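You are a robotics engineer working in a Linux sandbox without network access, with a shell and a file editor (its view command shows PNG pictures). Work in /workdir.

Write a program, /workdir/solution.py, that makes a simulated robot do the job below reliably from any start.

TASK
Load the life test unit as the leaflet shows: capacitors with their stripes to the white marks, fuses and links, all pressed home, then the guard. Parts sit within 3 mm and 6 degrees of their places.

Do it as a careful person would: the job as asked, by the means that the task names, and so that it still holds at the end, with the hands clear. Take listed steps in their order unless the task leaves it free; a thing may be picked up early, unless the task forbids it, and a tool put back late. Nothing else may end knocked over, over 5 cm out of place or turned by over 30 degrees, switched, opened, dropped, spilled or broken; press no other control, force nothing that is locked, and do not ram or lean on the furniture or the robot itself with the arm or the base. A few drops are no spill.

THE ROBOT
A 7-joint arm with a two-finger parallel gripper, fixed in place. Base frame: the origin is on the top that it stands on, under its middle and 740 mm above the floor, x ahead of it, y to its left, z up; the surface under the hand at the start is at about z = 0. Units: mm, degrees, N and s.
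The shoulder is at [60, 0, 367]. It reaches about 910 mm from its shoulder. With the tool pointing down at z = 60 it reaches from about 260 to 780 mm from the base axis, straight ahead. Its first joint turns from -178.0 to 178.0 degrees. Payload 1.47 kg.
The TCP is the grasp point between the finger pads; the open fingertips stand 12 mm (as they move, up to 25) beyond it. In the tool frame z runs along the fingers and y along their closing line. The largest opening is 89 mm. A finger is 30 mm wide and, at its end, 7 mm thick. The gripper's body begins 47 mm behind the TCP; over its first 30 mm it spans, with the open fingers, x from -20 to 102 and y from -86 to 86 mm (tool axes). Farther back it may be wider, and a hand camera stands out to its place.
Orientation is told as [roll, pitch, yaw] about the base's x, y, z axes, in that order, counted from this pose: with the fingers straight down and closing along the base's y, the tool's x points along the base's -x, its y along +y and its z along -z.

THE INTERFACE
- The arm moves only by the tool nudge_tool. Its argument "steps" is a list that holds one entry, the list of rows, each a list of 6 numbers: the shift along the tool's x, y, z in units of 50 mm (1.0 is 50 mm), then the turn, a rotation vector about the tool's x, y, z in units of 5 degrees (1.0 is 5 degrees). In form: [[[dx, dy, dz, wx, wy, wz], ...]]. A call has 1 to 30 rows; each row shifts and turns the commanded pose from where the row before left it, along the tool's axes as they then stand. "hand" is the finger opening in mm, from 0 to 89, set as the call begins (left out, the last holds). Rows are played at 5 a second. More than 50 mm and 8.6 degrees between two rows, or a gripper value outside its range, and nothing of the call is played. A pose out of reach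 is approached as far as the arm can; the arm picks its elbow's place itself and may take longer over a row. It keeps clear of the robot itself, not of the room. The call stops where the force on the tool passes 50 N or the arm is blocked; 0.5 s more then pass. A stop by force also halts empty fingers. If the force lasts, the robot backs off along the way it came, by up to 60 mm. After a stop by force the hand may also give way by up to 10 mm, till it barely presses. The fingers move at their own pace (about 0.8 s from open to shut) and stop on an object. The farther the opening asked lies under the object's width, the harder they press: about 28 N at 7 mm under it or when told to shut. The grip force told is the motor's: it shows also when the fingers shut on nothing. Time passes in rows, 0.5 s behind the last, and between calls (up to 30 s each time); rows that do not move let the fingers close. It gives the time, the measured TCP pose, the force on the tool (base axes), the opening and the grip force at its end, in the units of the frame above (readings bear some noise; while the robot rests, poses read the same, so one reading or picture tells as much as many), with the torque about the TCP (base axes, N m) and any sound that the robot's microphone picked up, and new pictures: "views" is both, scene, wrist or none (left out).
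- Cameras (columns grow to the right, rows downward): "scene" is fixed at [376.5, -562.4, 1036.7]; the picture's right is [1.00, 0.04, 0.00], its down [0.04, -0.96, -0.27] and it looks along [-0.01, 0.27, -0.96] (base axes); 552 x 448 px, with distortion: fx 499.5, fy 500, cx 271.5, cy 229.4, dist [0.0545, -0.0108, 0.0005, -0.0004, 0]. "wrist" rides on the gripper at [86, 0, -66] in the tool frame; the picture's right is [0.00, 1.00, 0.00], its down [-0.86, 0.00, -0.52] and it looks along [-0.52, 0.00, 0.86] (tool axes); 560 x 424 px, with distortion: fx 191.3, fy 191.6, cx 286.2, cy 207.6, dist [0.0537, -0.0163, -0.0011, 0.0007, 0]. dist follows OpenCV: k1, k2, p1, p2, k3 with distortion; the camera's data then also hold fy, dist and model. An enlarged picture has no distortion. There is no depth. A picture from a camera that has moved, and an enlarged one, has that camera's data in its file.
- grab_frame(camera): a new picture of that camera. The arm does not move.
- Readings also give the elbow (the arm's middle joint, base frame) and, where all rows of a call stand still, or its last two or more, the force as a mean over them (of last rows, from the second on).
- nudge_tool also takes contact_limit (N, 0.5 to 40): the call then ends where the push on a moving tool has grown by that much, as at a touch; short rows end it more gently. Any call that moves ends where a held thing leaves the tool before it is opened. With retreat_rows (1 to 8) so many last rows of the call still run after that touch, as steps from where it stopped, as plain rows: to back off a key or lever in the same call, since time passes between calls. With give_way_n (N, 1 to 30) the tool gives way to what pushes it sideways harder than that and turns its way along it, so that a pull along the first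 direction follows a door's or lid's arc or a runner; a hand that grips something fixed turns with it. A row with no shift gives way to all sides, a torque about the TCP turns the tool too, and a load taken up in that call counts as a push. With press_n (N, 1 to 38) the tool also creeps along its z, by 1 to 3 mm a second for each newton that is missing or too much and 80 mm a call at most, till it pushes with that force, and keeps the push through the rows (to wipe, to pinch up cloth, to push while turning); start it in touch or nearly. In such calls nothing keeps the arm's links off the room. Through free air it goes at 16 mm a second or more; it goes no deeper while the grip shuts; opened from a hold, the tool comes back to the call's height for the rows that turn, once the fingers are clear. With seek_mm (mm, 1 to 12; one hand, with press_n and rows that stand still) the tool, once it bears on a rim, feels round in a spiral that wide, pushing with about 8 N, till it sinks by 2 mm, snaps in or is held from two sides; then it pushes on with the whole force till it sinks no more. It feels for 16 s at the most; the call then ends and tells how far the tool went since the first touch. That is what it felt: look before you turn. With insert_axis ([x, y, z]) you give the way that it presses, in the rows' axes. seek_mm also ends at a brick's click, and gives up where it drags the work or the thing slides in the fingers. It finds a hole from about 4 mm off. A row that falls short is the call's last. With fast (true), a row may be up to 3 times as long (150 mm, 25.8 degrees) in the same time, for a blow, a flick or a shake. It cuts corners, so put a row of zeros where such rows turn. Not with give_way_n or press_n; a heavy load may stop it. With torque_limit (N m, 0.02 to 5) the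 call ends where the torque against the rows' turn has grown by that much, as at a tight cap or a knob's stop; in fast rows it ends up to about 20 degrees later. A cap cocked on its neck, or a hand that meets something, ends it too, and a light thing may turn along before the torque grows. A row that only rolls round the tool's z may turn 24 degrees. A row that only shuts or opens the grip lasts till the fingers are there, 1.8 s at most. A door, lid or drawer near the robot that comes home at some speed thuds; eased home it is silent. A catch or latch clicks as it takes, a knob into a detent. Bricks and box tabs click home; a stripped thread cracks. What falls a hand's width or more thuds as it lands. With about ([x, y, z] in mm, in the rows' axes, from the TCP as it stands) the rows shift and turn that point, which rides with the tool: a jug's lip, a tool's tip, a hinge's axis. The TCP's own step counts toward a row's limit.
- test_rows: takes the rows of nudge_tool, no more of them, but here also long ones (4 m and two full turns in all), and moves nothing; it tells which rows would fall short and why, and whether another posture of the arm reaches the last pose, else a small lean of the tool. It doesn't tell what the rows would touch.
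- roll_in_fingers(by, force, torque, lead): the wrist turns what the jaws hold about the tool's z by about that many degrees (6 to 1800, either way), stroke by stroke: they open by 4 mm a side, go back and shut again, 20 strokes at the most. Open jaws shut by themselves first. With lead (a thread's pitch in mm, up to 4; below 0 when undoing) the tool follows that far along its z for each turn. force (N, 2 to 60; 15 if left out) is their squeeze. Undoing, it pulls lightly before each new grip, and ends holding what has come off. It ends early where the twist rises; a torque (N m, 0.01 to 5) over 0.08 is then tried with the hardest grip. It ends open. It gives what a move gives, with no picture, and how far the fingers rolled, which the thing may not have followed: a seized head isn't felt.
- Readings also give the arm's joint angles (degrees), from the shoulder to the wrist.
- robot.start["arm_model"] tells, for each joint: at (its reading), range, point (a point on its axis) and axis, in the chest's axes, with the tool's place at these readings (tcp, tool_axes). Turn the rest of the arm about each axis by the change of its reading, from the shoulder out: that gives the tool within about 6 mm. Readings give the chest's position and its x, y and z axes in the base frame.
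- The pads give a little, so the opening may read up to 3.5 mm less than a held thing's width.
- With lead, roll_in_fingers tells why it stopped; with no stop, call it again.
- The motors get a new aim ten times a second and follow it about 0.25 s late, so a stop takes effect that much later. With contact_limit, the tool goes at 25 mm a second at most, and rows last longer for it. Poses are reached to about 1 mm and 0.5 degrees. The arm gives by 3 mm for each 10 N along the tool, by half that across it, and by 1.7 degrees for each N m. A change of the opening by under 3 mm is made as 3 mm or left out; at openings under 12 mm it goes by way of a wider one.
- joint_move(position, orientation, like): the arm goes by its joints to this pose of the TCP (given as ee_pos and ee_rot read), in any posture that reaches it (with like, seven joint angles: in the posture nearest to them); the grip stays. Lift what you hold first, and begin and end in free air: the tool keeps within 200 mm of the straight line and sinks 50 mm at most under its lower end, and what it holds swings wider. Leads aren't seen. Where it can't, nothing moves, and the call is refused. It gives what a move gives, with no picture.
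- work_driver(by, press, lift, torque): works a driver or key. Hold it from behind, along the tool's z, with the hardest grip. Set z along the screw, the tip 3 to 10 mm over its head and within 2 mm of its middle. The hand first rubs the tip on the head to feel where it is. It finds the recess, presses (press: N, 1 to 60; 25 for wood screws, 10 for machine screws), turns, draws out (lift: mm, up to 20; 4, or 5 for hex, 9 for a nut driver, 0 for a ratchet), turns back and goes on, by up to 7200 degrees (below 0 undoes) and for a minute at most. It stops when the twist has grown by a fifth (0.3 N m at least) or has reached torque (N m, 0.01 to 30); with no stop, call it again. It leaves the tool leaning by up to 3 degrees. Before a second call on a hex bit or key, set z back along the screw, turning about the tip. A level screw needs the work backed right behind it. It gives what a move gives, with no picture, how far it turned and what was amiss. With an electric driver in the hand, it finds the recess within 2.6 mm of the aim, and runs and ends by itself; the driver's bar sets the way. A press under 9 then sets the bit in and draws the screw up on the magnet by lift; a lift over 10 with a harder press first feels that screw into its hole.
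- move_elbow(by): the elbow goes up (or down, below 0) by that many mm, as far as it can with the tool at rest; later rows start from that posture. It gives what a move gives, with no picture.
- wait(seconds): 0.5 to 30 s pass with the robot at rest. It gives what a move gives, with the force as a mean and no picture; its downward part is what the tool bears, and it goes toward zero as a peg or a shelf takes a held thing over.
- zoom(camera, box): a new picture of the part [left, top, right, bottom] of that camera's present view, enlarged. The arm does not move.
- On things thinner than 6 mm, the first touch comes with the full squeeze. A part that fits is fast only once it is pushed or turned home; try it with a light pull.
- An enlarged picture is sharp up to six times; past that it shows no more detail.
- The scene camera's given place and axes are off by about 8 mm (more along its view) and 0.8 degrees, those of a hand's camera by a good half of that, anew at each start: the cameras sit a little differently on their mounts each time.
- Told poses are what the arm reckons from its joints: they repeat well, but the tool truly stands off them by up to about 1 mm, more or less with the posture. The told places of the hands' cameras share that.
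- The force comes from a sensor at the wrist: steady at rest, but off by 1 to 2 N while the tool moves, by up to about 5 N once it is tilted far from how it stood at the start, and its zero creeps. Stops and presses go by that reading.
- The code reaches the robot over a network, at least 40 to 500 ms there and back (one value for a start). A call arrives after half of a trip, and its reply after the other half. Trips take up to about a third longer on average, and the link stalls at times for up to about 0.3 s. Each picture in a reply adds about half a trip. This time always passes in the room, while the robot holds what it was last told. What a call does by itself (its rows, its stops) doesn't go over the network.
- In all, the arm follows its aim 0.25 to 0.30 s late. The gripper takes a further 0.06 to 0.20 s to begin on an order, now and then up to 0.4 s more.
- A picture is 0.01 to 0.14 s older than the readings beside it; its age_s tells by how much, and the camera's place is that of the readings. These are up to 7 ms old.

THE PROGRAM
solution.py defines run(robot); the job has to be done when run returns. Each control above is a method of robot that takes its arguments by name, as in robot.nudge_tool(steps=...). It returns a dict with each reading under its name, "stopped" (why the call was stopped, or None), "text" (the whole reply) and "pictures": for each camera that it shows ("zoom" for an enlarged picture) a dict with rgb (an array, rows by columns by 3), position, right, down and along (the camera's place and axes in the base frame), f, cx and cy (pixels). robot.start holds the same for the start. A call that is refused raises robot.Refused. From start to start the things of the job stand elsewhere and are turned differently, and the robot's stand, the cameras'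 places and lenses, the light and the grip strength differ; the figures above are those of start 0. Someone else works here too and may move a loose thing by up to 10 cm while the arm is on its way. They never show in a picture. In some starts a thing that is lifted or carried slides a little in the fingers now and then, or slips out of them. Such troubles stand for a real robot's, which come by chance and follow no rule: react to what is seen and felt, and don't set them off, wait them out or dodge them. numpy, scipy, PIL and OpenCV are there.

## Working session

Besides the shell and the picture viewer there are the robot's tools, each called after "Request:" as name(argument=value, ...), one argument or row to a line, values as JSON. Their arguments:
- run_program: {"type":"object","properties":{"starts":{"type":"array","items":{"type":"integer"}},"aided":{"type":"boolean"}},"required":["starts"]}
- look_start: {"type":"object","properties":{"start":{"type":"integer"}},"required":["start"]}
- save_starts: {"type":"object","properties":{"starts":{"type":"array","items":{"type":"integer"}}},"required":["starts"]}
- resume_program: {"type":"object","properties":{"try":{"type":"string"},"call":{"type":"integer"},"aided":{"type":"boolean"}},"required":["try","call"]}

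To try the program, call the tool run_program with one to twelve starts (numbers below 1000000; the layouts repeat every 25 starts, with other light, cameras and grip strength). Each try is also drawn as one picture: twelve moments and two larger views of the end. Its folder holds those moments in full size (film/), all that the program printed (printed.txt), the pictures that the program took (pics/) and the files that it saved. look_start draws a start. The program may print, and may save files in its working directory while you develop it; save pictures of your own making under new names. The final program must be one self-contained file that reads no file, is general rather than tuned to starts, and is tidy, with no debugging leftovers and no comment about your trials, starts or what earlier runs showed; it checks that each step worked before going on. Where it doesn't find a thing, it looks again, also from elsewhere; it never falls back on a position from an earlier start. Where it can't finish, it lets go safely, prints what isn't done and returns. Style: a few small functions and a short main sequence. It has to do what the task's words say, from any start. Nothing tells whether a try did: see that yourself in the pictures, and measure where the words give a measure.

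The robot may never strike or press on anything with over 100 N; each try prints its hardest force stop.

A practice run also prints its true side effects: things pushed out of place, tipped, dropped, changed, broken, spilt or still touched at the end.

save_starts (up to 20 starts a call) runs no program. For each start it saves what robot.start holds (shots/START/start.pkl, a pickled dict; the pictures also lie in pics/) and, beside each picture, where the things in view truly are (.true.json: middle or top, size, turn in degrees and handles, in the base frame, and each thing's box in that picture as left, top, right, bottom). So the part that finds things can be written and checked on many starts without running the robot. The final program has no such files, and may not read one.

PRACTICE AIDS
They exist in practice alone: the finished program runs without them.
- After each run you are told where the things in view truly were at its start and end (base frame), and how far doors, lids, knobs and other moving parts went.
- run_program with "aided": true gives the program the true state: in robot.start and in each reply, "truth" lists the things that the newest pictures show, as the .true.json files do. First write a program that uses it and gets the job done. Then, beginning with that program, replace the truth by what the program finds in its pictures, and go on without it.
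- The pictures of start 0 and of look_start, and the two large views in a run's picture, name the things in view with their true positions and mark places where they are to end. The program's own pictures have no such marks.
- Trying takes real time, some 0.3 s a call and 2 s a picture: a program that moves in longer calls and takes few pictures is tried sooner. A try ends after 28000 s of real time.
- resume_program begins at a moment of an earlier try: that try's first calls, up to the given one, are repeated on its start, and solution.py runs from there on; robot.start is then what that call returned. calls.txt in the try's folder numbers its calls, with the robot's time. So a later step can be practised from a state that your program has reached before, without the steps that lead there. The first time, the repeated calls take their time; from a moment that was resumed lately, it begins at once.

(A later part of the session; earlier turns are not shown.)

Request:
resume_program(
  try="034_start204",
  call=1465,
  aided=true,
)

```text
start 204: the program ran to its end; ended at 5246 s after 1487 calls; force stops 0; side effects: none; picture: runs/037_start204/film.png
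truly, at the start (base frame, mm): life test unit middle [490.0, 65.0, 30.0], turned 0.0 degrees; clear guard middle [733.0, 180.0, 48.0], turned 0.0 degrees; blue test capacitor middle [245.0, 124.0, 27.0], turned 62.0 degrees; brown test capacitor middle [307.0, 275.0, 13.0], turned 82.0 degrees; blue test capacitor middle [329.0, 39.0, 27.0], turned -65.0 degrees; brown test capacitor middle [242.0, 200.0, 25.0], turned -65.0 degrees; blue test capacitor middle [298.0, -35.0, 27.0], turned -4.0 degrees; brown test capacitor middle [179.0, -7.0, 25.0], turned -45.0 degrees; yellow plug-in fuse middle [767.0, 40.0, 17.0], turned 171.0 degrees; red plug-in fuse middle [729.0, 274.0, 9.0], turned -32.0 degrees; orange plug-in fuse middle [775.0, -63.0, 17.0], turned 177.0 degrees; white link plug middle [540.0, -84.0, 10.0], turned -149.0 degrees; white link plug middle [713.0, -78.0, 12.0], turned 86.0 degrees; life test kit board middle [490.0, 95.0, 13.0], turned 0.0 degrees; leaflet middle [514.0, 412.0, 133.0], turned 5.0 degrees; red banana plug middle [105.0, 202.0, 6.0], turned 0.0 degrees
truly, at the end (base frame, mm): life test unit middle [491.0, 64.0, 30.0], turned 0.0 degrees; clear guard middle [569.0, 45.0, 75.0], turned 3.0 degrees; blue test capacitor middle [549.0, 120.0, 53.0], turned 0.0 degrees; brown test capacitor middle [550.0, 69.0, 55.0], turned -12.0 degrees; blue test capacitor middle [491.0, 70.0, 53.0], turned 0.0 degrees; brown test capacitor middle [454.0, 49.0, 48.0], turned -36.0 degrees; blue test capacitor middle [433.0, 120.0, 53.0], turned 0.0 degrees; brown test capacitor middle [491.0, 120.0, 49.0], turned 0.0 degrees; yellow plug-in fuse middle [426.0, -4.0, 42.0], turned -178.0 degrees; red plug-in fuse middle [491.0, 16.0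, 47.0], turned -180.0 degrees; orange plug-in fuse middle [549.0, 16.0, 47.0], turned -180.0 degrees; white link plug middle [454.0, 9.0, 47.0], turned 170.0 degrees; white link plug middle [520.0, -18.0, 47.0], turned -180.0 degrees; life test kit board middle [490.0, 94.0, 13.0], turned 0.0 degrees
first {'centre': [489.0, 95.0, 202.0], 'yaw': 0.0, 'tilt': 0}
True {'centre': [490.0, 96.0, 72.0], 'yaw': 0.0, 'tilt': 0} 1 2809.1
drop (60, 20, 8, 135) {'centre': [553.0, 113.0, 77.0], 'yaw': 10.0, 'tilt': 6} -> True {'centre': [490.0, 96.0, 72.0], 'yaw': 0.0, 'tilt': 0} setbacks 4 t 774
drop (25, 10, 0, 140) {'centre': [518.0, 109.0, 94.0], 'yaw': 4.0, 'tilt': 12} -> True {'centre': [490.0, 96.0, 72.0], 'yaw': 0.0, 'tilt': 0} setbacks 1 t 401
drop (130, 50, 0, 150) {'centre': [622.0, 148.0, 64.0], 'yaw': -6.0, 'tilt': 9} -> True {'centre': [490.0, 95.0, 72.0], 'yaw': 0.0, 'tilt': 0} setbacks 0 t 144
drop (30, -35, 20, 145) {'centre': [507.0, 63.0, 101.0], 'yaw': 27.0, 'tilt': 6} -> False {'centre': [569.0, 45.0, 75.0], 'yaw': 3.0, 'tilt': 5} setbacks 5 t 936
```

```bash
cd /workdir; grep -v "measure guard at \[ *[0-9]\{2,3\}\.[0-9] *\(2[0-9][0-9]\|3[0-9][0-9]\)" runs/037_start204/log.txt | sed -n '/DROP/,$p' | grep -v "stock\|PRINT\|settle\|=====" | cut -c1-185 | head -130
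```

```text
t2862 c106 cpu35  DROP 60 20 8 135
t2870 c112 cpu36  find_unit 0.36 1.16 1.00
t2931 c147 cpu48 [016] measure guard at [151.8 182.3  63.1] z[0.08 0.04 1.  ] sup [0.42 0.42] col [0. 0.] mar -7 | err [-403.1   68.4  -38.3] tilt 6 yaw 10/90
t2979 c173 cpu57 [020] measure guard at [552.  116.3  99.2] z[ 0. -0. -1.] sup [1.   0.93] col [0.99 0.99] mar 6 | err [-1.   3.4 46.7] tilt 6 yaw 10/-170
t2989 c179 cpu59 [021] measure guard at [551.8 116.2  99.3] z[ 0.  0. -1.] sup [0.93 0.93] col [0.99 0.99] mar 29 | err [-1.2  3.1 46.8] tilt 6 yaw 10/10
t2994 c182 cpu60  find_unit 0.54 0.54 1.00
t3002 c186 cpu63 [022] hover guard at [548.4 114.9  96. ] z[0.   0.08 1.  ] sup 0.84 col 1.0 mar 0 3.64 4.69 | err [-4.6 -0.1 -5.5] tilt 6 yaw 10/11
t3002 c186 cpu63  SETBACK <<run_path>.Part object at 0x7fed1d5e4a50> 
t3011 c191 cpu63  find_unit 0.36 1.21 0.00
t3074 c226 cpu76 [025] measure guard at [153.6 170.4  73.1] z[ 0.1  -0.    0.99] sup [0.42 0.42] col [0. 0.] mar 10 | err [-401.9   57.4  -28.2] tilt 6 yaw 10/90
t3100 c242 cpu82 [028] measure guard at [156.  267.6  71.6] z[ 0.06  0.14 -0.99] sup [0.06 0.26] col [0.  0.3] mar 18 | err [-398.6  151.2   18.8] tilt 6 yaw 10/64
t3118 c251 cpu87 [030] measure guard at [552.2 114.3 100.6] z[ 0.04 -0.08 -1.  ] sup [0.98 0.89] col [0.99 0.98] mar 87 | err [-1.7  3.2 48. ] tilt 6 yaw 10/-169
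t3123 c254 cpu89 [031] measure guard at [552.2 114.4 100.2] z[ 0.02 -0.07 -1.  ] sup [0.99 0.88 0.93] col [0.98 0.96 0.99] mar 75 | err [-1.3  3.2 47.6] tilt 6 yaw 10/-170
t3130 c257 cpu91 [032] measure guard at [552.3 114.6 100.4] z[ 0.01 -0.07 -1.  ] sup [0.99 0.64 0.93 0.82] col [0.98 0.94 0.99 0.97] mar 82 | err [-1.1  3.4 47.9] tilt 6 yaw 10/-170
t3142 c263 cpu93 [033] measure guard at [551.9 116.2  99.4] z[-0.    0.01 -1.  ] sup [0.98 0.93] col [1.   0.99] mar 18 | err [-1.   3.  46.9] tilt 6 yaw 10/10
t3148 c266 cpu94  find_unit 0.37 1.12 1.00
t3156 c270 cpu97 [034] hover guard at [548.6 114.9  96. ] z[-0.    0.09  1.  ] sup 0.79 col 1.0 mar 0 3.61 4.96 | err [-4.4 -0.2 -5.4] tilt 6 yaw 10/11
t3156 c270 cpu97  SETBACK <<run_path>.Part object at 0x7fed1d5e4a50> 
t3164 c275 cpu97  find_unit 0.36 0.53 0.00
t3205 c299 cpu106 [035] measure guard at [159.  227.6  70.9] z[-0.23  0.05 -0.97] sup [0.17 0.  ] col [0.25 0.  ] mar -225 | err [-388.4  113.3   17.7] tilt 6 yaw 10/149
t3225 c310 cpu110 [037] measure guard at [151.5 170.1  57.5] z[0.09 0.02 1.  ] sup [0.41 0.42] col [0. 0.] mar -39 | err [-403.7   56.5  -43.9] tilt 6 yaw 10/90
t3272 c335 cpu119 [041] measure guard at [552.  116.1  99.4] z[-0.  0. -1.] sup [0.98 0.93] col [0.99 0.99] mar 20 | err [-1.   3.1 46.9] tilt 6 yaw 10/10
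t3280 c341 cpu121 [042] measure guard at [552.  116.2  99.2] z[ 0.  0. -1.] sup [0.93 0.95] col [0.99 0.99] mar 23 | err [-1.   3.1 46.7] tilt 6 yaw 10/10
t3285 c344 cpu121  find_unit 0.54 0.80 1.00
t3294 c348 cpu124 [043] hover guard at [548.7 114.7  96. ] z[-0.    0.09  1.  ] sup 0.84 col 1.0 mar 0 3.72 4.90 | err [-4.3 -0.4 -5.4] tilt 6 yaw 10/11
t3294 c348 cpu124  SETBACK <<run_path>.Part object at 0x7fed0d283100> 
t3303 c353 cpu124  find_unit 0.36 1.27 0.00
t3364 c388 cpu136 [046] measure guard at [153.8 171.7  76.3] z[0.1  0.01 1.  ] sup [0.42 0.42] col [0. 0.] mar 16 | err [-401.6   58.5  -25.1] tilt 6 yaw 10/90
t3411 c413 cpu145 [050] measure guard at [552.1 116.1  99.4] z[-0.  0. -1.] sup [0.98 0.93] col [0.99 0.99] mar 53 | err [-0.9  3.1 46.9] tilt 6 yaw 10/10
t3419 c419 cpu147 [051] measure guard at [552.  116.3  99.3] z[ 0.  0. -1.] sup [0.93 0.96] col [0.99 0.99] mar 26 | err [-1.   3.2 46.8] tilt 6 yaw 10/10
t3424 c422 cpu147  find_unit 0.54 1.03 1.00
t3433 c426 cpu150 [052] hover guard at [548.2 114.8  96. ] z[0.   0.08 1.  ] sup 0.87 col 1.0 mar 0 4.13 4.82 | err [-4.9 -0.3 -5.4] tilt 6 yaw 10/11
t3433 c426 cpu150  SETBACK <<run_path>.Part object at 0x7fed0d283100> 
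t3440 c431 cpu150  find_unit 0.36 1.12 0.00
t3503 c466 cpu162 [055] measure guard at [152.1 180.3  62.5] z[ 0.09 -0.02  1.  ] sup [0.42 0.42] col [0. 0.] mar 38 | err [-403.2   67.7  -38.9] tilt 6 yaw 10/90
t3545 c491 cpu172 [060] measure guard at [552.5 113.8  99.9] z[ 0.03 -0.13 -0.99] sup [0.98 1.  ] col [0.99 0.99] mar 81 | err [-1.2  4.  47.2] tilt 6 yaw 10/10
t3550 c494 cpu174 [061] measure guard at [552.5 114.1 100.1] z[ 0.03 -0.13 -0.99] sup [0.98 1.   0.9 ] col [0.99 0.99 0.98] mar 108 | err [-1.2  4.3 47.4] tilt 6 yaw 10/-170
t3556 c497 cpu176 [062] measure guard at [552.4 114.3 100.2] z[ 0.02 -0.13 -0.99] sup [0.98 1.   0.9  0.68] col [0.99 0.99 0.98 0.96] mar 101 | err [-1.2  4.4 47.5] tilt 6 yaw 10/-170
t3567 c503 cpu178 [063] measure guard at [552.  115.2  99.7] z[ 0.02 -0.12 -0.99] sup [0.66 0.92] col [0.98 0.98] mar 97 | err [-1.5  5.1 47. ] tilt 6 yaw 10/-170
t3572 c506 cpu180 [064] measure guard at [552.3 114.8 100.3] z[ 0.02 -0.07 -1.  ] sup [0.96 0.73 1.  ] col [0.99 0.98 0.97] mar 24 | err [-1.1  3.5 47.7] tilt 6 yaw 10/-170
t3577 c509 cpu183 [065] measure guard at [552.1 114.7 100.8] z[ 0.02 -0.08 -1.  ] sup [0.84 0.68 0.99 0.65] col [0.99 0.99 0.97 0.94] mar 131 | err [-1.4  3.7 48.2] tilt 6 yaw 10/-169
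t3583 c512 cpu183  find_unit 0.46 1.72 0.00
t3591 c516 cpu186 [066] hover guard at [552.3 114.9 100.9] z[-0.02  0.09  1.  ] sup 0.87 col 0.97 mar 0 0.34 0.67 | err [-0.2 -0.2 -0.6] tilt 6 yaw 10/-170
t3596 c518 cpu186  down False [-0.1  -0.13  0.13] [-1.1, -0.6, 0.0] 
t3598 c519 cpu186  grip 13.90 13 28.10 [-1.3, -0.6, 0.2]
t3603 c523 cpu186 [067] held guard at [550.9 118.5 144.8] z[-0.02  0.08  1.  ] sup 0.79 col 0.89 mar 0 [ 0.5  0.2 -0.6  0.2  0.1 -0.1] | err [-0.6  0.5 -1.6] tilt 6 yaw 11/-169
t3607 c526 cpu186 [068] held guard at [490.1  95.7 165.4] z[-0.  0.  1.] sup 0.84 col 0.94 mar 0 [ 0.4  0.2 -0.5  0.2  0.1 -0.1] | err [ 0.1  0.6 -1.1] tilt 1 yaw 0/180
t3619 c530 cpu186  sink [-0.4   1.03  4.2 ] True [-1.5, 0.2, -2.4]
t3621 c531 cpu186  sink [-0.4   0.66  4.4 ] True [-1.3, 0.2, -1.8]
t3623 c532 cpu186  sink [-0.    0.33  0.7 ] True [-1.7, -0.3, -1.4]
t3625 c533 cpu186    lower [ 0.3 -0.3 -0.2 -0.2  0.3 -0.1] [-1.2  -0.1   1.3   0.26 -0.29 -0.06] 3.30
t3626 c534 cpu186    lower [ 0.2 -0.2 -0.2 -0.   0.3 -0.1] [-1.6  -0.7   6.3   0.15 -0.09 -0.08] 8.30
t3628 c535 cpu186    lower [ 0.8 -0.4 -0.3 -0.1  0.3 -0.1] [-1.4   0.5   3.4   0.12 -0.77 -0.08] 5.40
t3629 c536 cpu186    lower [ 0.8 -0.2 -0.5 -0.   0.2 -0.1] [-1.9  -0.9   9.6   0.19  0.39 -0.01] 11.60
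t3636 c541 cpu186 [069] home guard at [491.   95.   95.9] z[0. 0. 1.] sup 0.91 col 0.97 mar 0 0.63 0.15 | err [ 1.  -1.1 -0.6] tilt 0 yaw 0/180
t3645 c548 cpu188 [070] measure guard at [489.7  94.1  94.7] z[ 0.   -0.07 -1.  ] sup [0.96 1.  ] col [0.99 1.  ] mar 55 | err [-0.3 -0.1 47.1] tilt 0 yaw 0/-180
t3653 c552 cpu191 [071] hover guard at [489.   95.3  95.9] z[-0. -0.  1.] sup 0.9 col 0.94 mar 0 1.32 0.24 | err [-1.  -0.7 -0.6] tilt 0 yaw 0/180
t3658 c554 cpu191  down False [-0.11  0.15  0.27] [-1.4, -0.7, 0.1] 
t3660 c555 cpu191  grip 13.90 13 27.20 [-1.9, 1.3, 0.4]
t3665 c559 cpu191 [072] held guard at [489.5  94.3 139.6] z[-0.  0.  1.] sup 0.82 col 0.95 mar 0 [ 0.1 -0.6 -0.8  0.   0.1 -0.1] | err [-0.5 -0.7 -0.9] tilt 0 yaw 0/180
t3673 c564 cpu191  DROP 25 10 0 140
t3680 c570 cpu192  find_unit 0.33 1.11 1.00
t3730 c598 cpu202 [074] measure guard at [148.  230.1  65.3] z[-0.64  0.43  0.64] sup [0.32 0.   0.06] col [0.32 0.   0.  ] mar -413 | err [-354.4  110.6  -44.4] tilt 12 yaw 4/-42
t3742 c605 cpu204 [075] measure guard at [152.  170.4  65.2] z[0.09 0.03 1.  ] sup [0.42 0.42] col [0. 0.] mar -84 | err [-368.1   60.6  -53.2] tilt 12 yaw 4/90
t3791 c631 cpu213 [079] measure guard at [522.9 111.7 115.2] z[-0.2  -0.02 -0.98] sup [0.96 0.99] col [0.97 1.  ] mar 59 | err [ 9.8  3.2 45.2] tilt 12 yaw 4/-176
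t3796 c634 cpu214 [080] measure guard at [523.1 110.4 116.9] z[-0.2  -0.11 -0.97] sup [0.61 1.   0.96] col [0.94 0.99 0.99] mar 52 | err [ 9.9  4.2 46.8] tilt 12 yaw 4/-176
t3803 c637 cpu217 [081] measure guard at [523.  110.  116.3] z[-0.2  -0.11 -0.97] sup [0.6  1.   1.   0.86] col [0.92 0.98 0.99 0.95] mar 111 | err [ 9.8  3.8 46.1] tilt 12 yaw 4/4
t3814 c643 cpu219 [082] measure guard at [523.1 110.  116.1] z[-0.21 -0.07 -0.97] sup [0.83 0.99] col [0.99 0.99] mar 30 | err [10.3  2.7 46. ] tilt 12 yaw 4/3
t3819 c646 cpu220 [083] measure guard at [523.2 110.5 117.1] z[-0.2  -0.08 -0.98] sup [0.87 0.92 0.92] col [0.98 0.98 0.99] mar 78 | err [10.   3.4 47.1] tilt 12 yaw 4/4
t3825 c649 cpu223 [084] measure guard at [523.  110.4 116.6] z[-0.2  -0.07 -0.98] sup [0.84 0.92 1.   0.61] col [0.99 0.98 0.99 0.97] mar 122 | err [ 9.8  3.3 46.5] tilt 12 yaw 4/4
t3830 c652 cpu223  find_unit 0.43 0.99 1.00
t3838 c656 cpu226 [085] hover guard at [523.3 110.9 116.7] z[0.2  0.07 0.98] sup 0.92 col 0.98 mar 0 0.56 0.21 | err [ 0.4  0.1 -1.3] tilt 12 yaw 4/3
t3843 c658 cpu226  down False [-0.21  0.71 -0.11] [-1.3, 0.0, 0.2] 
t3845 c659 cpu226  grip 13.90 13 27.60 [-1.0, -0.1, 0.4]
t3849 c661 cpu226  STOPPED nudge_tool stopped in row 4: the held thing left the tool; the commanded pose is now the measured one
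t3850 c662 cpu226  SETBACK the part has slipped out 
t3858 c667 cpu226  find_unit 0.32 1.17 1.00
t3921 c702 cpu238 [088] measure guard at [152.3 174.6  68.4] z[0.09 0.03 1.  ] sup [0.42 0.42] col [0. 0.] mar -35 | err [-367.9   63.9  -50. ] tilt 12 yaw 4/90
t3965 c727 cpu249 [093] measure guard at [522.9 111.1 115.9] z[-0.19 -0.05 -0.98] sup [1. 1.] col [0.98 0.99] mar 64 | err [ 9.6  2.4 45.9] tilt 12 yaw 4/-176
t3970 c730 cpu251 [094] measure guard at [523.1 111.5 116.4] z[-0.2  -0.06 -0.98] sup [1.   1.   0.99] col [0.97 0.99 0.99] mar 102 | err [10.   2.9 46.4] tilt 12 yaw 4/-176
t3979 c734 cpu254 [095] measure guard at [523.3 111.6 116.5] z[-0.2  -0.06 -0.98] sup [1.   1.   0.99 0.63] col [0.99 0.98 0.99 0.97] mar 115 | err [10.2  3.  46.4] tilt 12 yaw 4/4
t3993 c741 cpu256 [096] measure guard at [523.1 112.7 116.1] z[-0.21  0.07 -0.97] sup [0.93 1.  ] col [0.97 1.  ] mar 54 | err [10.2  0.8 46. ] tilt 12 yaw 4/-176
t3999 c744 cpu257 [097] measure guard at [523.  111.4 116.1] z[-0.2  -0.12 -0.97] sup [0.64 1.   1.  ] col [0.95 0.99 0.99] mar 85 | err [ 9.8  4.4 45.9] tilt 12 yaw 4/-176
t4005 c747 cpu260 [098] measure guard at [523.  111.5 116.1] z[-0.2  -0.12 -0.97] sup [0.64 1.   1.   0.5 ] col [0.95 0.99 0.99 0.98] mar 42 | err [ 9.8  4.4 46. ] tilt 12 yaw 4/-176
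t4012 c750 cpu260  find_unit 0.41 1.40 0.00
t4020 c754 cpu263 [099] hover guard at [524.7 111.9 116.1] z[0.23 0.06 0.97] sup 0.96 col 0.98 mar 0 1.78 3.99 | err [ 1.   0.4 -1.7] tilt 12 yaw 4/-175
t4026 c756 cpu263  down False [ 0.14 -0.44  0.5 ] [-1.1, -0.4, 0.3] 
t4027 c757 cpu263  grip 14.50 13 28.10 [-0.9, -0.6, 0.6]
t4033 c761 cpu263 [100] held guard at [523.2 115.7 160.7] z[0.19 0.12 0.97] sup 0.78 col 0.55 mar 0 [-0.7  0.3  0.7  0.2  0.2 -0.1] | err [ 0.5 -1.4 -1.1] tilt 13 yaw 5/-176
t4038 c765 cpu263 [101] held guard at [491.2  94.1 167. ] z[-0.    0.01  1.  ] sup 0.73 col 0.59 mar 0 [-0.3  0.6  0.6  0.3  0.2  0.1] | err [ 0.3 -1.1 -1.5] tilt 1 yaw 0/-180
t4051 c770 cpu263  sink [0.25 0.14 6.17] True [-1.6, 0.1, -0.7]
t4053 c771 cpu263  sink [-0.25  0.24  5.37] True [-1.4, 0.5, -0.8]
t4054 c772 cpu263  sink [-0.45  0.18  4.97] True [-1.1, 0.5, -1.1]
t4057 c773 cpu263    lower [-0.1  0.2  2.8 -0.3  0.4  0.2] [ 0.    0.   -1.7   0.02 -0.15 -0.45] 0.30
t4058 c774 cpu263    lower [ 0.6  0.   1.  -0.2  0.4  0.2] [-0.4  -1.5  -0.6   0.1  -0.08 -0.36] 1.40
t4060 c775 cpu263    lower [ 0.4 -0.7 -1.2 -0.3  0.4  0.4] [-0.5   0.4   0.8   0.01 -0.53 -0.28] 2.80
t4062 c776 cpu263    lower [ 0.4 -0.8 -1.3 -0.4  0.5  0.4] [-2.5   0.6   7.8   0.37  0.05 -0.31] 9.80
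t4063 c777 cpu263    lower [ 0.4 -0.7 -1.4 -0.4  0.6  0.4] [ 2.6   1.9   2.3   0.37 -0.08 -0.33] 4.30
t4064 c778 cpu263    lower [ 0.1 -0.6 -1.5 -0.1  0.6  0.2] [-4.3  -0.5   9.5   0.02 -0.26 -0.1 ] 11.50
t4066 c779 cpu263    lower [-0.  -0.8 -1.6 -0.2  0.5  0.1] [-0.2   0.3   8.6   0.12  0.08 -0.07] 10.60
t4068 c780 cpu263    lower [ 0.2 -0.7 -1.7 -0.1  0.5  0.2] [ 0.8   0.7   7.1   0.16  0.38 -0.1 ] 9.10
t4074 c785 cpu263 [102] home guard at [491.2  95.3  95.9] z[0.03 0.   1.  ] sup 0.89 col 0.97 mar 0 0.71 1.85 | err [ 0.5 -0.8 -0.6] tilt 0 yaw 0/-180
t4083 c792 cpu266 [103] measure guard at [490.2  95.2  96.9] z[ 0.05  0.01 -1.  ] sup [0.96 0.72] col [0.98 0.98] mar 59 | err [-0.9 -1.1 49.4] tilt 0 yaw 0/-179
t4093 c796 cpu268 [104] hover guard at [489.5  95.8  95.9] z[-0. -0.  1.] sup 0.9 col 0.95 mar 0 0.94 0.53 | err [-0.4 -0.1 -0.6] tilt 0 yaw 0/-180
t4098 c798 cpu268  down False [-0.   -0.39 -0.23] [-1.2, -0.3, 0.2] 
t4100 c799 cpu268  grip 13.90 13 27.80 [-0.7, 2.2, 0.4]
t4105 c803 cpu269 [105] held guard at [488.9  95.2 140.7] z[-0.  0.  1.] sup 0.87 col 0.93 mar 0 [ 0.6 -0.1  0.4  0.1  0.1 -0.3] | err [-1.1  0.  -0.8] tilt 0 yaw 1/-179
t4114 c808 cpu269  DROP 130 50 0 150
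t4122 c814 cpu269  find_unit 0.47 0.89 1.00
t4160 c838 cpu279 [106] measure guard at [624.9 150.5  88.5] z[-0.1  -0.16 -0.98] sup [0.9  0.91] col [0.98 0.99] mar 60 | err [ 5.4  6.5 48.6] tilt 9 yaw -6/174
t4166 c841 cpu281 [107] measure guard at [625.1 150.2  86.9] z[-0.11 -0.13 -0.99] sup [0.87 1.   0.95] col [0.97 0.99 0.98] mar 104 | err [ 5.8  5.4 47.1] tilt 9 yaw -6/174
t4172 c844 cpu283 [108] measure guard at [625.1 150.3  86.8] z[-0.11 -0.13 -0.98] sup [0.56 1.   0.97 0.64] col [0.97 0.99 0.98 0.96] mar 161 | err [ 5.8  5.5 46.9] tilt 9 yaw -6/174
t4181 c850 cpu285 [109] measure guard at [624.9 152.   85.5] z[-0.1   0.02 -0.99] sup [1.   0.59] col [1. 1.] mar 36 | err [ 5.3  3.5 45.9] tilt 9 yaw -6/174
t4187 c853 cpu287 [110] measure guard at [624.9 150.2  86.9] z[-0.12 -0.14 -0.98] sup [0.64 1.   0.8 ] col [0.93 0.96 0.93] mar 75 | err [ 5.9  5.6 46.9] tilt 9 yaw -6/-6
t4194 c856 cpu289 [111] measure guard at [624.7 150.2  87.1] z[-0.11 -0.14 -0.98] sup [0.64 0.92 0.91 0.95] col [0.93 0.95 0.93 0.98] mar 80 | err [ 5.5  5.6 47.2] tilt 9 yaw -6/-6
t4201 c859 cpu290  find_unit 0.48 0.75 0.00
t4209 c863 cpu293 [112] hover guard at [625.1 150.3  87.2] z[0.12 0.13 0.98] sup 0.92 col 0.98 mar 0 0.47 0.29 | err [ 0.3 -1.  -1. ] tilt 9 yaw -6/-6
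t4214 c865 cpu293  down False [ 0.44  0.02 -0.09] [-1.0, -0.4, 0.2] 
t4216 c866 cpu293  grip 13.90 13 28.50 [-0.8, -0.3, 0.6]
t4221 c870 cpu293 [113] held guard at [626.4 156.3 131.8] z[0.11 0.14 0.98] sup 0.95 col 0.96 mar 0 [ 1.2 -0.1  0.3 -0.1 -0.2  0.1] | err [ 0.6 -1.1 -0.3] tilt 10 yaw -6/-6
t4226 c873 cpu293 [114] held guard at [492.   94.7 166.4] z[-0.    0.01  1.  ] sup 0.86 col 0.95 mar 0 [ 1.1 -0.3  0.5 -0.1 -0.   0.2] | err [ 1.  -0.5 -0.1] tilt 0 yaw 0/0
t4237 c877 cpu293  sink [ 0.19 -0.42  7.43] True [-1.6, -0.1, -1.7]
t4239 c878 cpu293  sink [-0.25  0.08  6.52] True [-1.4, -0.1, -1.8]
t4240 c879 cpu293  sink [ 0.15 -0.14  6.72] True [-1.3, -0.2, -1.6]
t4241 c880 cpu293    lower [-0.5  0.3  5.5 -0.4 -0.1 -0.1] [-4.3   1.    1.9   0.04 -0.2  -0.11] 3.70
t4243 c881 cpu293    lower [-1.4  0.1  2.5 -0.  -0.  -0.1] [-1.1   1.2  -1.6   0.14 -0.17  0.01] 0.20
t4244 c882 cpu293    lower [-1.   0.5 -0.5 -0.2 -0.  -0.1] [-1.7  -0.1  -1.5   0.02 -0.2   0.01] 0.30
t4246 c883 cpu293    lower [-0.7  1.  -0.5 -0.1 -0.1 -0.1] [-1.8  -0.5   3.    0.01 -0.51 -0.08] 4.80
t4248 c884 cpu293    lower [-0.8  0.6 -0.6 -0.  -0.2 -0.1] [-1.    0.6   6.6   0.13 -0.21  0.03] 8.40
t4249 c885 cpu293    lower [-0.8  0.5 -0.7 -0.  -0.2 -0.1] [-0.8   0.4   5.6   0.08 -0.55 -0.04] 7.40
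```

```bash
cd /workdir; grep -v "measure guard at \[ *\([0-9]\{2\}\|1[0-9][0-9]\)\.[0-9] " runs/037_start204/log.txt | sed -n '/DROP 30/,$p' | grep -v "stock\|PRINT\|settle\|=====" | cut -c1-175 | head -70
```

```text
t4307 c923 cpu298  DROP 30 -35 20 145
t4315 c929 cpu299  find_unit 0.20 38.03 25.00
t4319 c932 cpu300  find_unit 0.23 29.16 23.00
t4323 c935 cpu301  find_unit 0.20 26.14 22.00
t4384 c971 cpu313 [121] measure guard at [102.  250.5  63.1] z[0.05 0.23 0.97] sup [0.16 0.3 ] col [0.26 0.47] mar 1 | err [-405.3  183.   -61.8] tilt 7 yaw 27/91
t4418 c992 cpu321 [125] measure guard at [503.7  58.8 123.9] z[ 0.08  0.1  -0.99] sup [1.   0.98] col [0.99 1.  ] mar 49 | err [-4.2 -5.7 47.1] tilt 7 yaw 27/-153
t4424 c995 cpu323 [126] measure guard at [503.9  58.9 123.9] z[ 0.08  0.1  -0.99] sup [1.   0.98 1.  ] col [0.99 0.99 0.98] mar 77 | err [-3.9 -5.5 47.2] tilt 7 yaw 27/27
t4430 c998 cpu325 [127] measure guard at [503.8  58.8 124. ] z[ 0.08  0.1  -0.99] sup [1.   0.95 0.98 0.84] col [0.99 0.99 0.97 0.97] mar 100 | err [-4.1 -5.6 47.3] tilt 7 yaw
t4440 c1004 cpu327 [128] measure guard at [504.1  58.5 123.7] z[ 0.08  0.09 -0.99] sup [0.91 1.  ] col [0.97 0.99] mar 72 | err [-3.9 -5.8 47. ] tilt 7 yaw 27/-153
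t4446 c1007 cpu329 [129] measure guard at [504.   58.9 124.2] z[ 0.09  0.08 -0.99] sup [0.9 1.  1. ] col [0.97 0.99 0.99] mar 85 | err [-4.2 -5.  47.5] tilt 7 yaw 27/-153
t4452 c1010 cpu332 [130] measure guard at [503.9  58.9 123.8] z[ 0.09  0.08 -0.99] sup [0.91 1.   1.   0.66] col [0.97 0.99 1.   0.98] mar 83 | err [-4.2 -5.  47.2] tilt 7 yaw
t4459 c1013 cpu332  find_unit 0.18 9.45 4.00
t4462 c1016 cpu333  find_unit 0.20 4.61 1.00
t4466 c1019 cpu334  find_unit 0.19 1.88 0.00
t4466 c1019 cpu334  SETBACK the unit is not where it was 
t4475 c1024 cpu335  find_unit 0.23 32.02 24.00
t4479 c1027 cpu335  find_unit 0.19 8.28 11.00
t4483 c1030 cpu336  find_unit 0.20 6.29 6.00
t4524 c1054 cpu345 [131] measure guard at [227.9 143.3  63.4] z[0.12 0.01 0.99] sup [0.08 0.13] col [0. 0.] mar -656 | err [-281.1   81.1  -62. ] tilt 7 yaw 27/118
t4572 c1081 cpu354 [136] measure guard at [100.  240.9  69.7] z[ 0.26  0.66 -0.7 ] sup [0.21 0.15 0.17] col [0.37 0.26 0.26] mar 14 | err [-412.5  162.7  -14.1] tilt 7 yaw 27/
t4587 c1088 cpu357 [137] measure guard at [503.4  59.4 124.1] z[ 0.11  0.08 -0.99] sup [0.99 1.  ] col [0.99 0.99] mar 91 | err [-5.2 -4.5 47.4] tilt 7 yaw 27/-153
t4592 c1091 cpu359 [138] measure guard at [503.4  59.3 124.5] z[ 0.09  0.08 -0.99] sup [1.   0.92 0.92] col [0.99 0.98 0.98] mar 86 | err [-4.9 -4.7 47.8] tilt 7 yaw 27/-153
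t4598 c1094 cpu361 [139] measure guard at [503.4  59.3 124.2] z[ 0.09  0.08 -0.99] sup [1.   0.97 0.95 0.71] col [0.99 0.99 0.98 0.96] mar 67 | err [-4.9 -4.7 47.5] tilt 7 yaw
t4608 c1100 cpu362 [140] measure guard at [503.5  59.7 123.6] z[ 0.09  0.05 -0.99] sup [0.67 0.98] col [0.94 0.97] mar 55 | err [-4.6 -3.6 47. ] tilt 7 yaw 27/27
t4613 c1103 cpu364 [141] measure guard at [503.6  59.3 124.1] z[ 0.1   0.06 -0.99] sup [0.67 0.89 1.  ] col [0.97 0.98 1.  ] mar 91 | err [-4.7 -4.2 47.5] tilt 7 yaw 27/-153
t4619 c1106 cpu366 [142] measure guard at [503.7  59.3 124.2] z[ 0.09  0.07 -0.99] sup [0.65 0.9  1.   0.88] col [0.97 0.98 0.99 0.97] mar 156 | err [-4.6 -4.3 47.5] tilt 7 ya
t4625 c1109 cpu367  find_unit 0.18 48.09 35.00
t4629 c1112 cpu368  find_unit 0.22 32.07 17.00
t4632 c1115 cpu369  find_unit 0.20 15.52 10.00
t4632 c1115 cpu369  SETBACK the unit is not where it was 
t4641 c1120 cpu370  find_unit 0.20 6.00 4.00
t4644 c1123 cpu370  find_unit 0.20 2.64 2.00
t4648 c1126 cpu371  find_unit 0.20 0.23 0.00
t4698 c1156 cpu381 [144] measure guard at [ 93.  259.7  65.6] z[-0.01 -0.07  1.  ] sup [0.14 0.23] col [0.31 0.34] mar 33 | err [-412.8  199.4  -59.8] tilt 7 yaw 27/-96
t4750 c1186 cpu391 [149] measure guard at [503.5  59.1 123.7] z[ 0.07  0.11 -0.99] sup [1. 1.] col [0.98 0.99] mar 51 | err [-4.1 -5.7 47. ] tilt 7 yaw 27/-153
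t4757 c1189 cpu392 [150] measure guard at [503.5  59.1 123.9] z[ 0.07  0.11 -0.99] sup [1.   1.   0.84] col [0.99 0.99 0.98] mar 94 | err [-4.2 -5.5 47.2] tilt 7 yaw 27/-153
t4763 c1192 cpu395 [151] measure guard at [503.6  59.2 123.9] z[ 0.07  0.11 -0.99] sup [1.   1.   0.89 0.97] col [0.99 0.99 0.99 0.92] mar 51 | err [-4.1 -5.5 47.2] tilt 7 yaw
t4773 c1198 cpu396 [152] measure guard at [504.   58.5 123.6] z[ 0.08  0.09 -0.99] sup [0.91 1.  ] col [0.97 0.99] mar 76 | err [-4.  -5.8 46.9] tilt 7 yaw 27/-153
t4778 c1201 cpu398 [153] measure guard at [503.9  58.9 124.2] z[ 0.09  0.08 -0.99] sup [0.91 1.   1.  ] col [0.97 0.99 0.99] mar 99 | err [-4.3 -5.  47.5] tilt 7 yaw 27/-153
t4783 c1204 cpu400 [154] measure guard at [503.7  58.9 124. ] z[ 0.09  0.08 -0.99] sup [0.91 1.   1.   0.66] col [0.97 0.99 1.   0.97] mar 113 | err [-4.4 -5.  47.3] tilt 7 ya
t4789 c1207 cpu401  find_unit 0.19 9.12 3.00
t4793 c1210 cpu402  find_unit 0.19 3.26 1.00
t4797 c1213 cpu402  find_unit 0.19 0.80 1.00
t4797 c1213 cpu402  SETBACK the unit is not where it was 
t4805 c1218 cpu403  find_unit 0.19 1.02 1.00
t4809 c1221 cpu404  find_unit 0.19 1.02 1.00
t4812 c1224 cpu405  find_unit 0.19 1.04 1.00
t4853 c1248 cpu413 [155] measure guard at [227.5 155.1  68.8] z[ 0.21 -0.07  0.98] sup [0.04 0.11] col [0. 0.] mar -650 | err [-283.6   94.7  -56.1] tilt 7 yaw 27/133
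t4876 c1262 cpu418  refused joint_move was refused: it found no way there; nothing moved [ -2.   8.   6. 146. -61.   6. -81.] [ -29.    6.   13.  155. -144.  -61.  -22.] [506.
t4878 c1264 cpu418  refused joint_move was refused: it found no way there; nothing moved [ -14.    7.    8.  151. -101.  -28.  -53.] [ -29.    6.   13.  155. -144.  -61.  -22.
t4880 c1266 cpu418  refused joint_move was refused: it found no way there; nothing moved [ -15.    6.    4.  153. -122.  -45.  -38.] [ -29.    6.   13.  155. -144.  -61.  -22.
t4881 c1268 cpu418  refused joint_move was refused: it found no way there; nothing moved [ -16.    6.    2.  154. -132.  -53.  -31.] [ -29.    6.   13.  155. -144.  -61.  -22.
t4922 c1291 cpu425 [161] measure guard at [512.4  44.5 139.5] z[0.02 0.04 1.  ] sup [0.32 0.23] col [0.01 0.  ] mar -326 | err [-57.1  -1.5  40.1] tilt 5 yaw 3/94
t4932 c1297 cpu427 [162] measure guard at [479.2  84.5  89.1] z[ 0.06 -0.08  0.99] sup [0.34 0.39] col [0. 0.] mar -511 | err [-91.3  41.5 -10.3] tilt 5 yaw 3/52
t4941 c1303 cpu429 [163] measure guard at [336.5  67.1 153.1] z[0.07 0.17 0.98] sup [0.08 0.08] col [0. 0.] mar -723 | err [-234.3   17.8   54. ] tilt 5 yaw 3/144
t4950 c1309 cpu431 [164] measure guard at [325.   82.8 122.9] z[0.07 0.03 1.  ] sup [0.11 0.11] col [0. 0.] mar -634 | err [-245.8   37.    23.5] tilt 5 yaw 3/87
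t5059 c1370 cpu451 [171] measure guard at [571.   44.   98.6] z[-0.08 -0.02 -1.  ] sup [0.93 1.  ] col [1.   0.99] mar 71 | err [ 4.  -0.5 48.1] tilt 5 yaw 3/3
t5068 c1376 cpu452 [172] measure guard at [570.9  44.   98.5] z[-0.08 -0.08 -0.99] sup [0.99 0.81] col [0.99 0.98] mar 24 | err [ 3.9  1.  47.9] tilt 5 yaw 3/2
t5074 c1379 cpu454 [173] measure guard at [570.7  44.3  99. ] z[-0.08 -0.05 -1.  ] sup [0.6  0.88 0.86] col [0.99 0.98 0.98] mar 66 | err [ 3.8  0.6 48.4] tilt 5 yaw 3/2
t5079 c1382 cpu455  find_unit 0.26 26.85 14.00
t5083 c1385 cpu456  find_unit 0.25 5.02 4.00
t5087 c1388 cpu457  find_unit 0.25 0.05 0.00
t5087 c1388 cpu457  SETBACK the unit is not where it was 
t5095 c1393 cpu457  find_unit 0.25 1.28 1.00
t5098 c1396 cpu458  find_unit 0.25 1.26 1.00
t5102 c1399 cpu459  find_unit 0.25 1.27 1.00
t5141 c1423 cpu467 [174] measure guard at [570.4  43.1  92.7] z[0.11 0.05 0.99] sup [0.97 0.16] col [0.98 0.84] mar 32 | err [-1.2 -3.2 -6.7] tilt 5 yaw 3/2
t5148 c1426 cpu469 [175] measure guard at [570.9  44.5  98.7] z[-0.09  0.02 -1.  ] sup [0.98 0.63 0.91] col [0.97 0.94 0.95] mar 45 | err [ 4.1 -1.1 48.1] tilt 5 yaw 3/-178
t5157 c1432 cpu471 [176] measure guard at [570.8  45.   97.8] z[-0.08  0.02 -1.  ] sup [1. 1.] col [1.   0.98] mar 62 | err [ 3.8 -0.5 47.2] tilt 5 yaw 3/-178
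t5162 c1435 cpu472  find_unit 0.25 25.22 19.00
```

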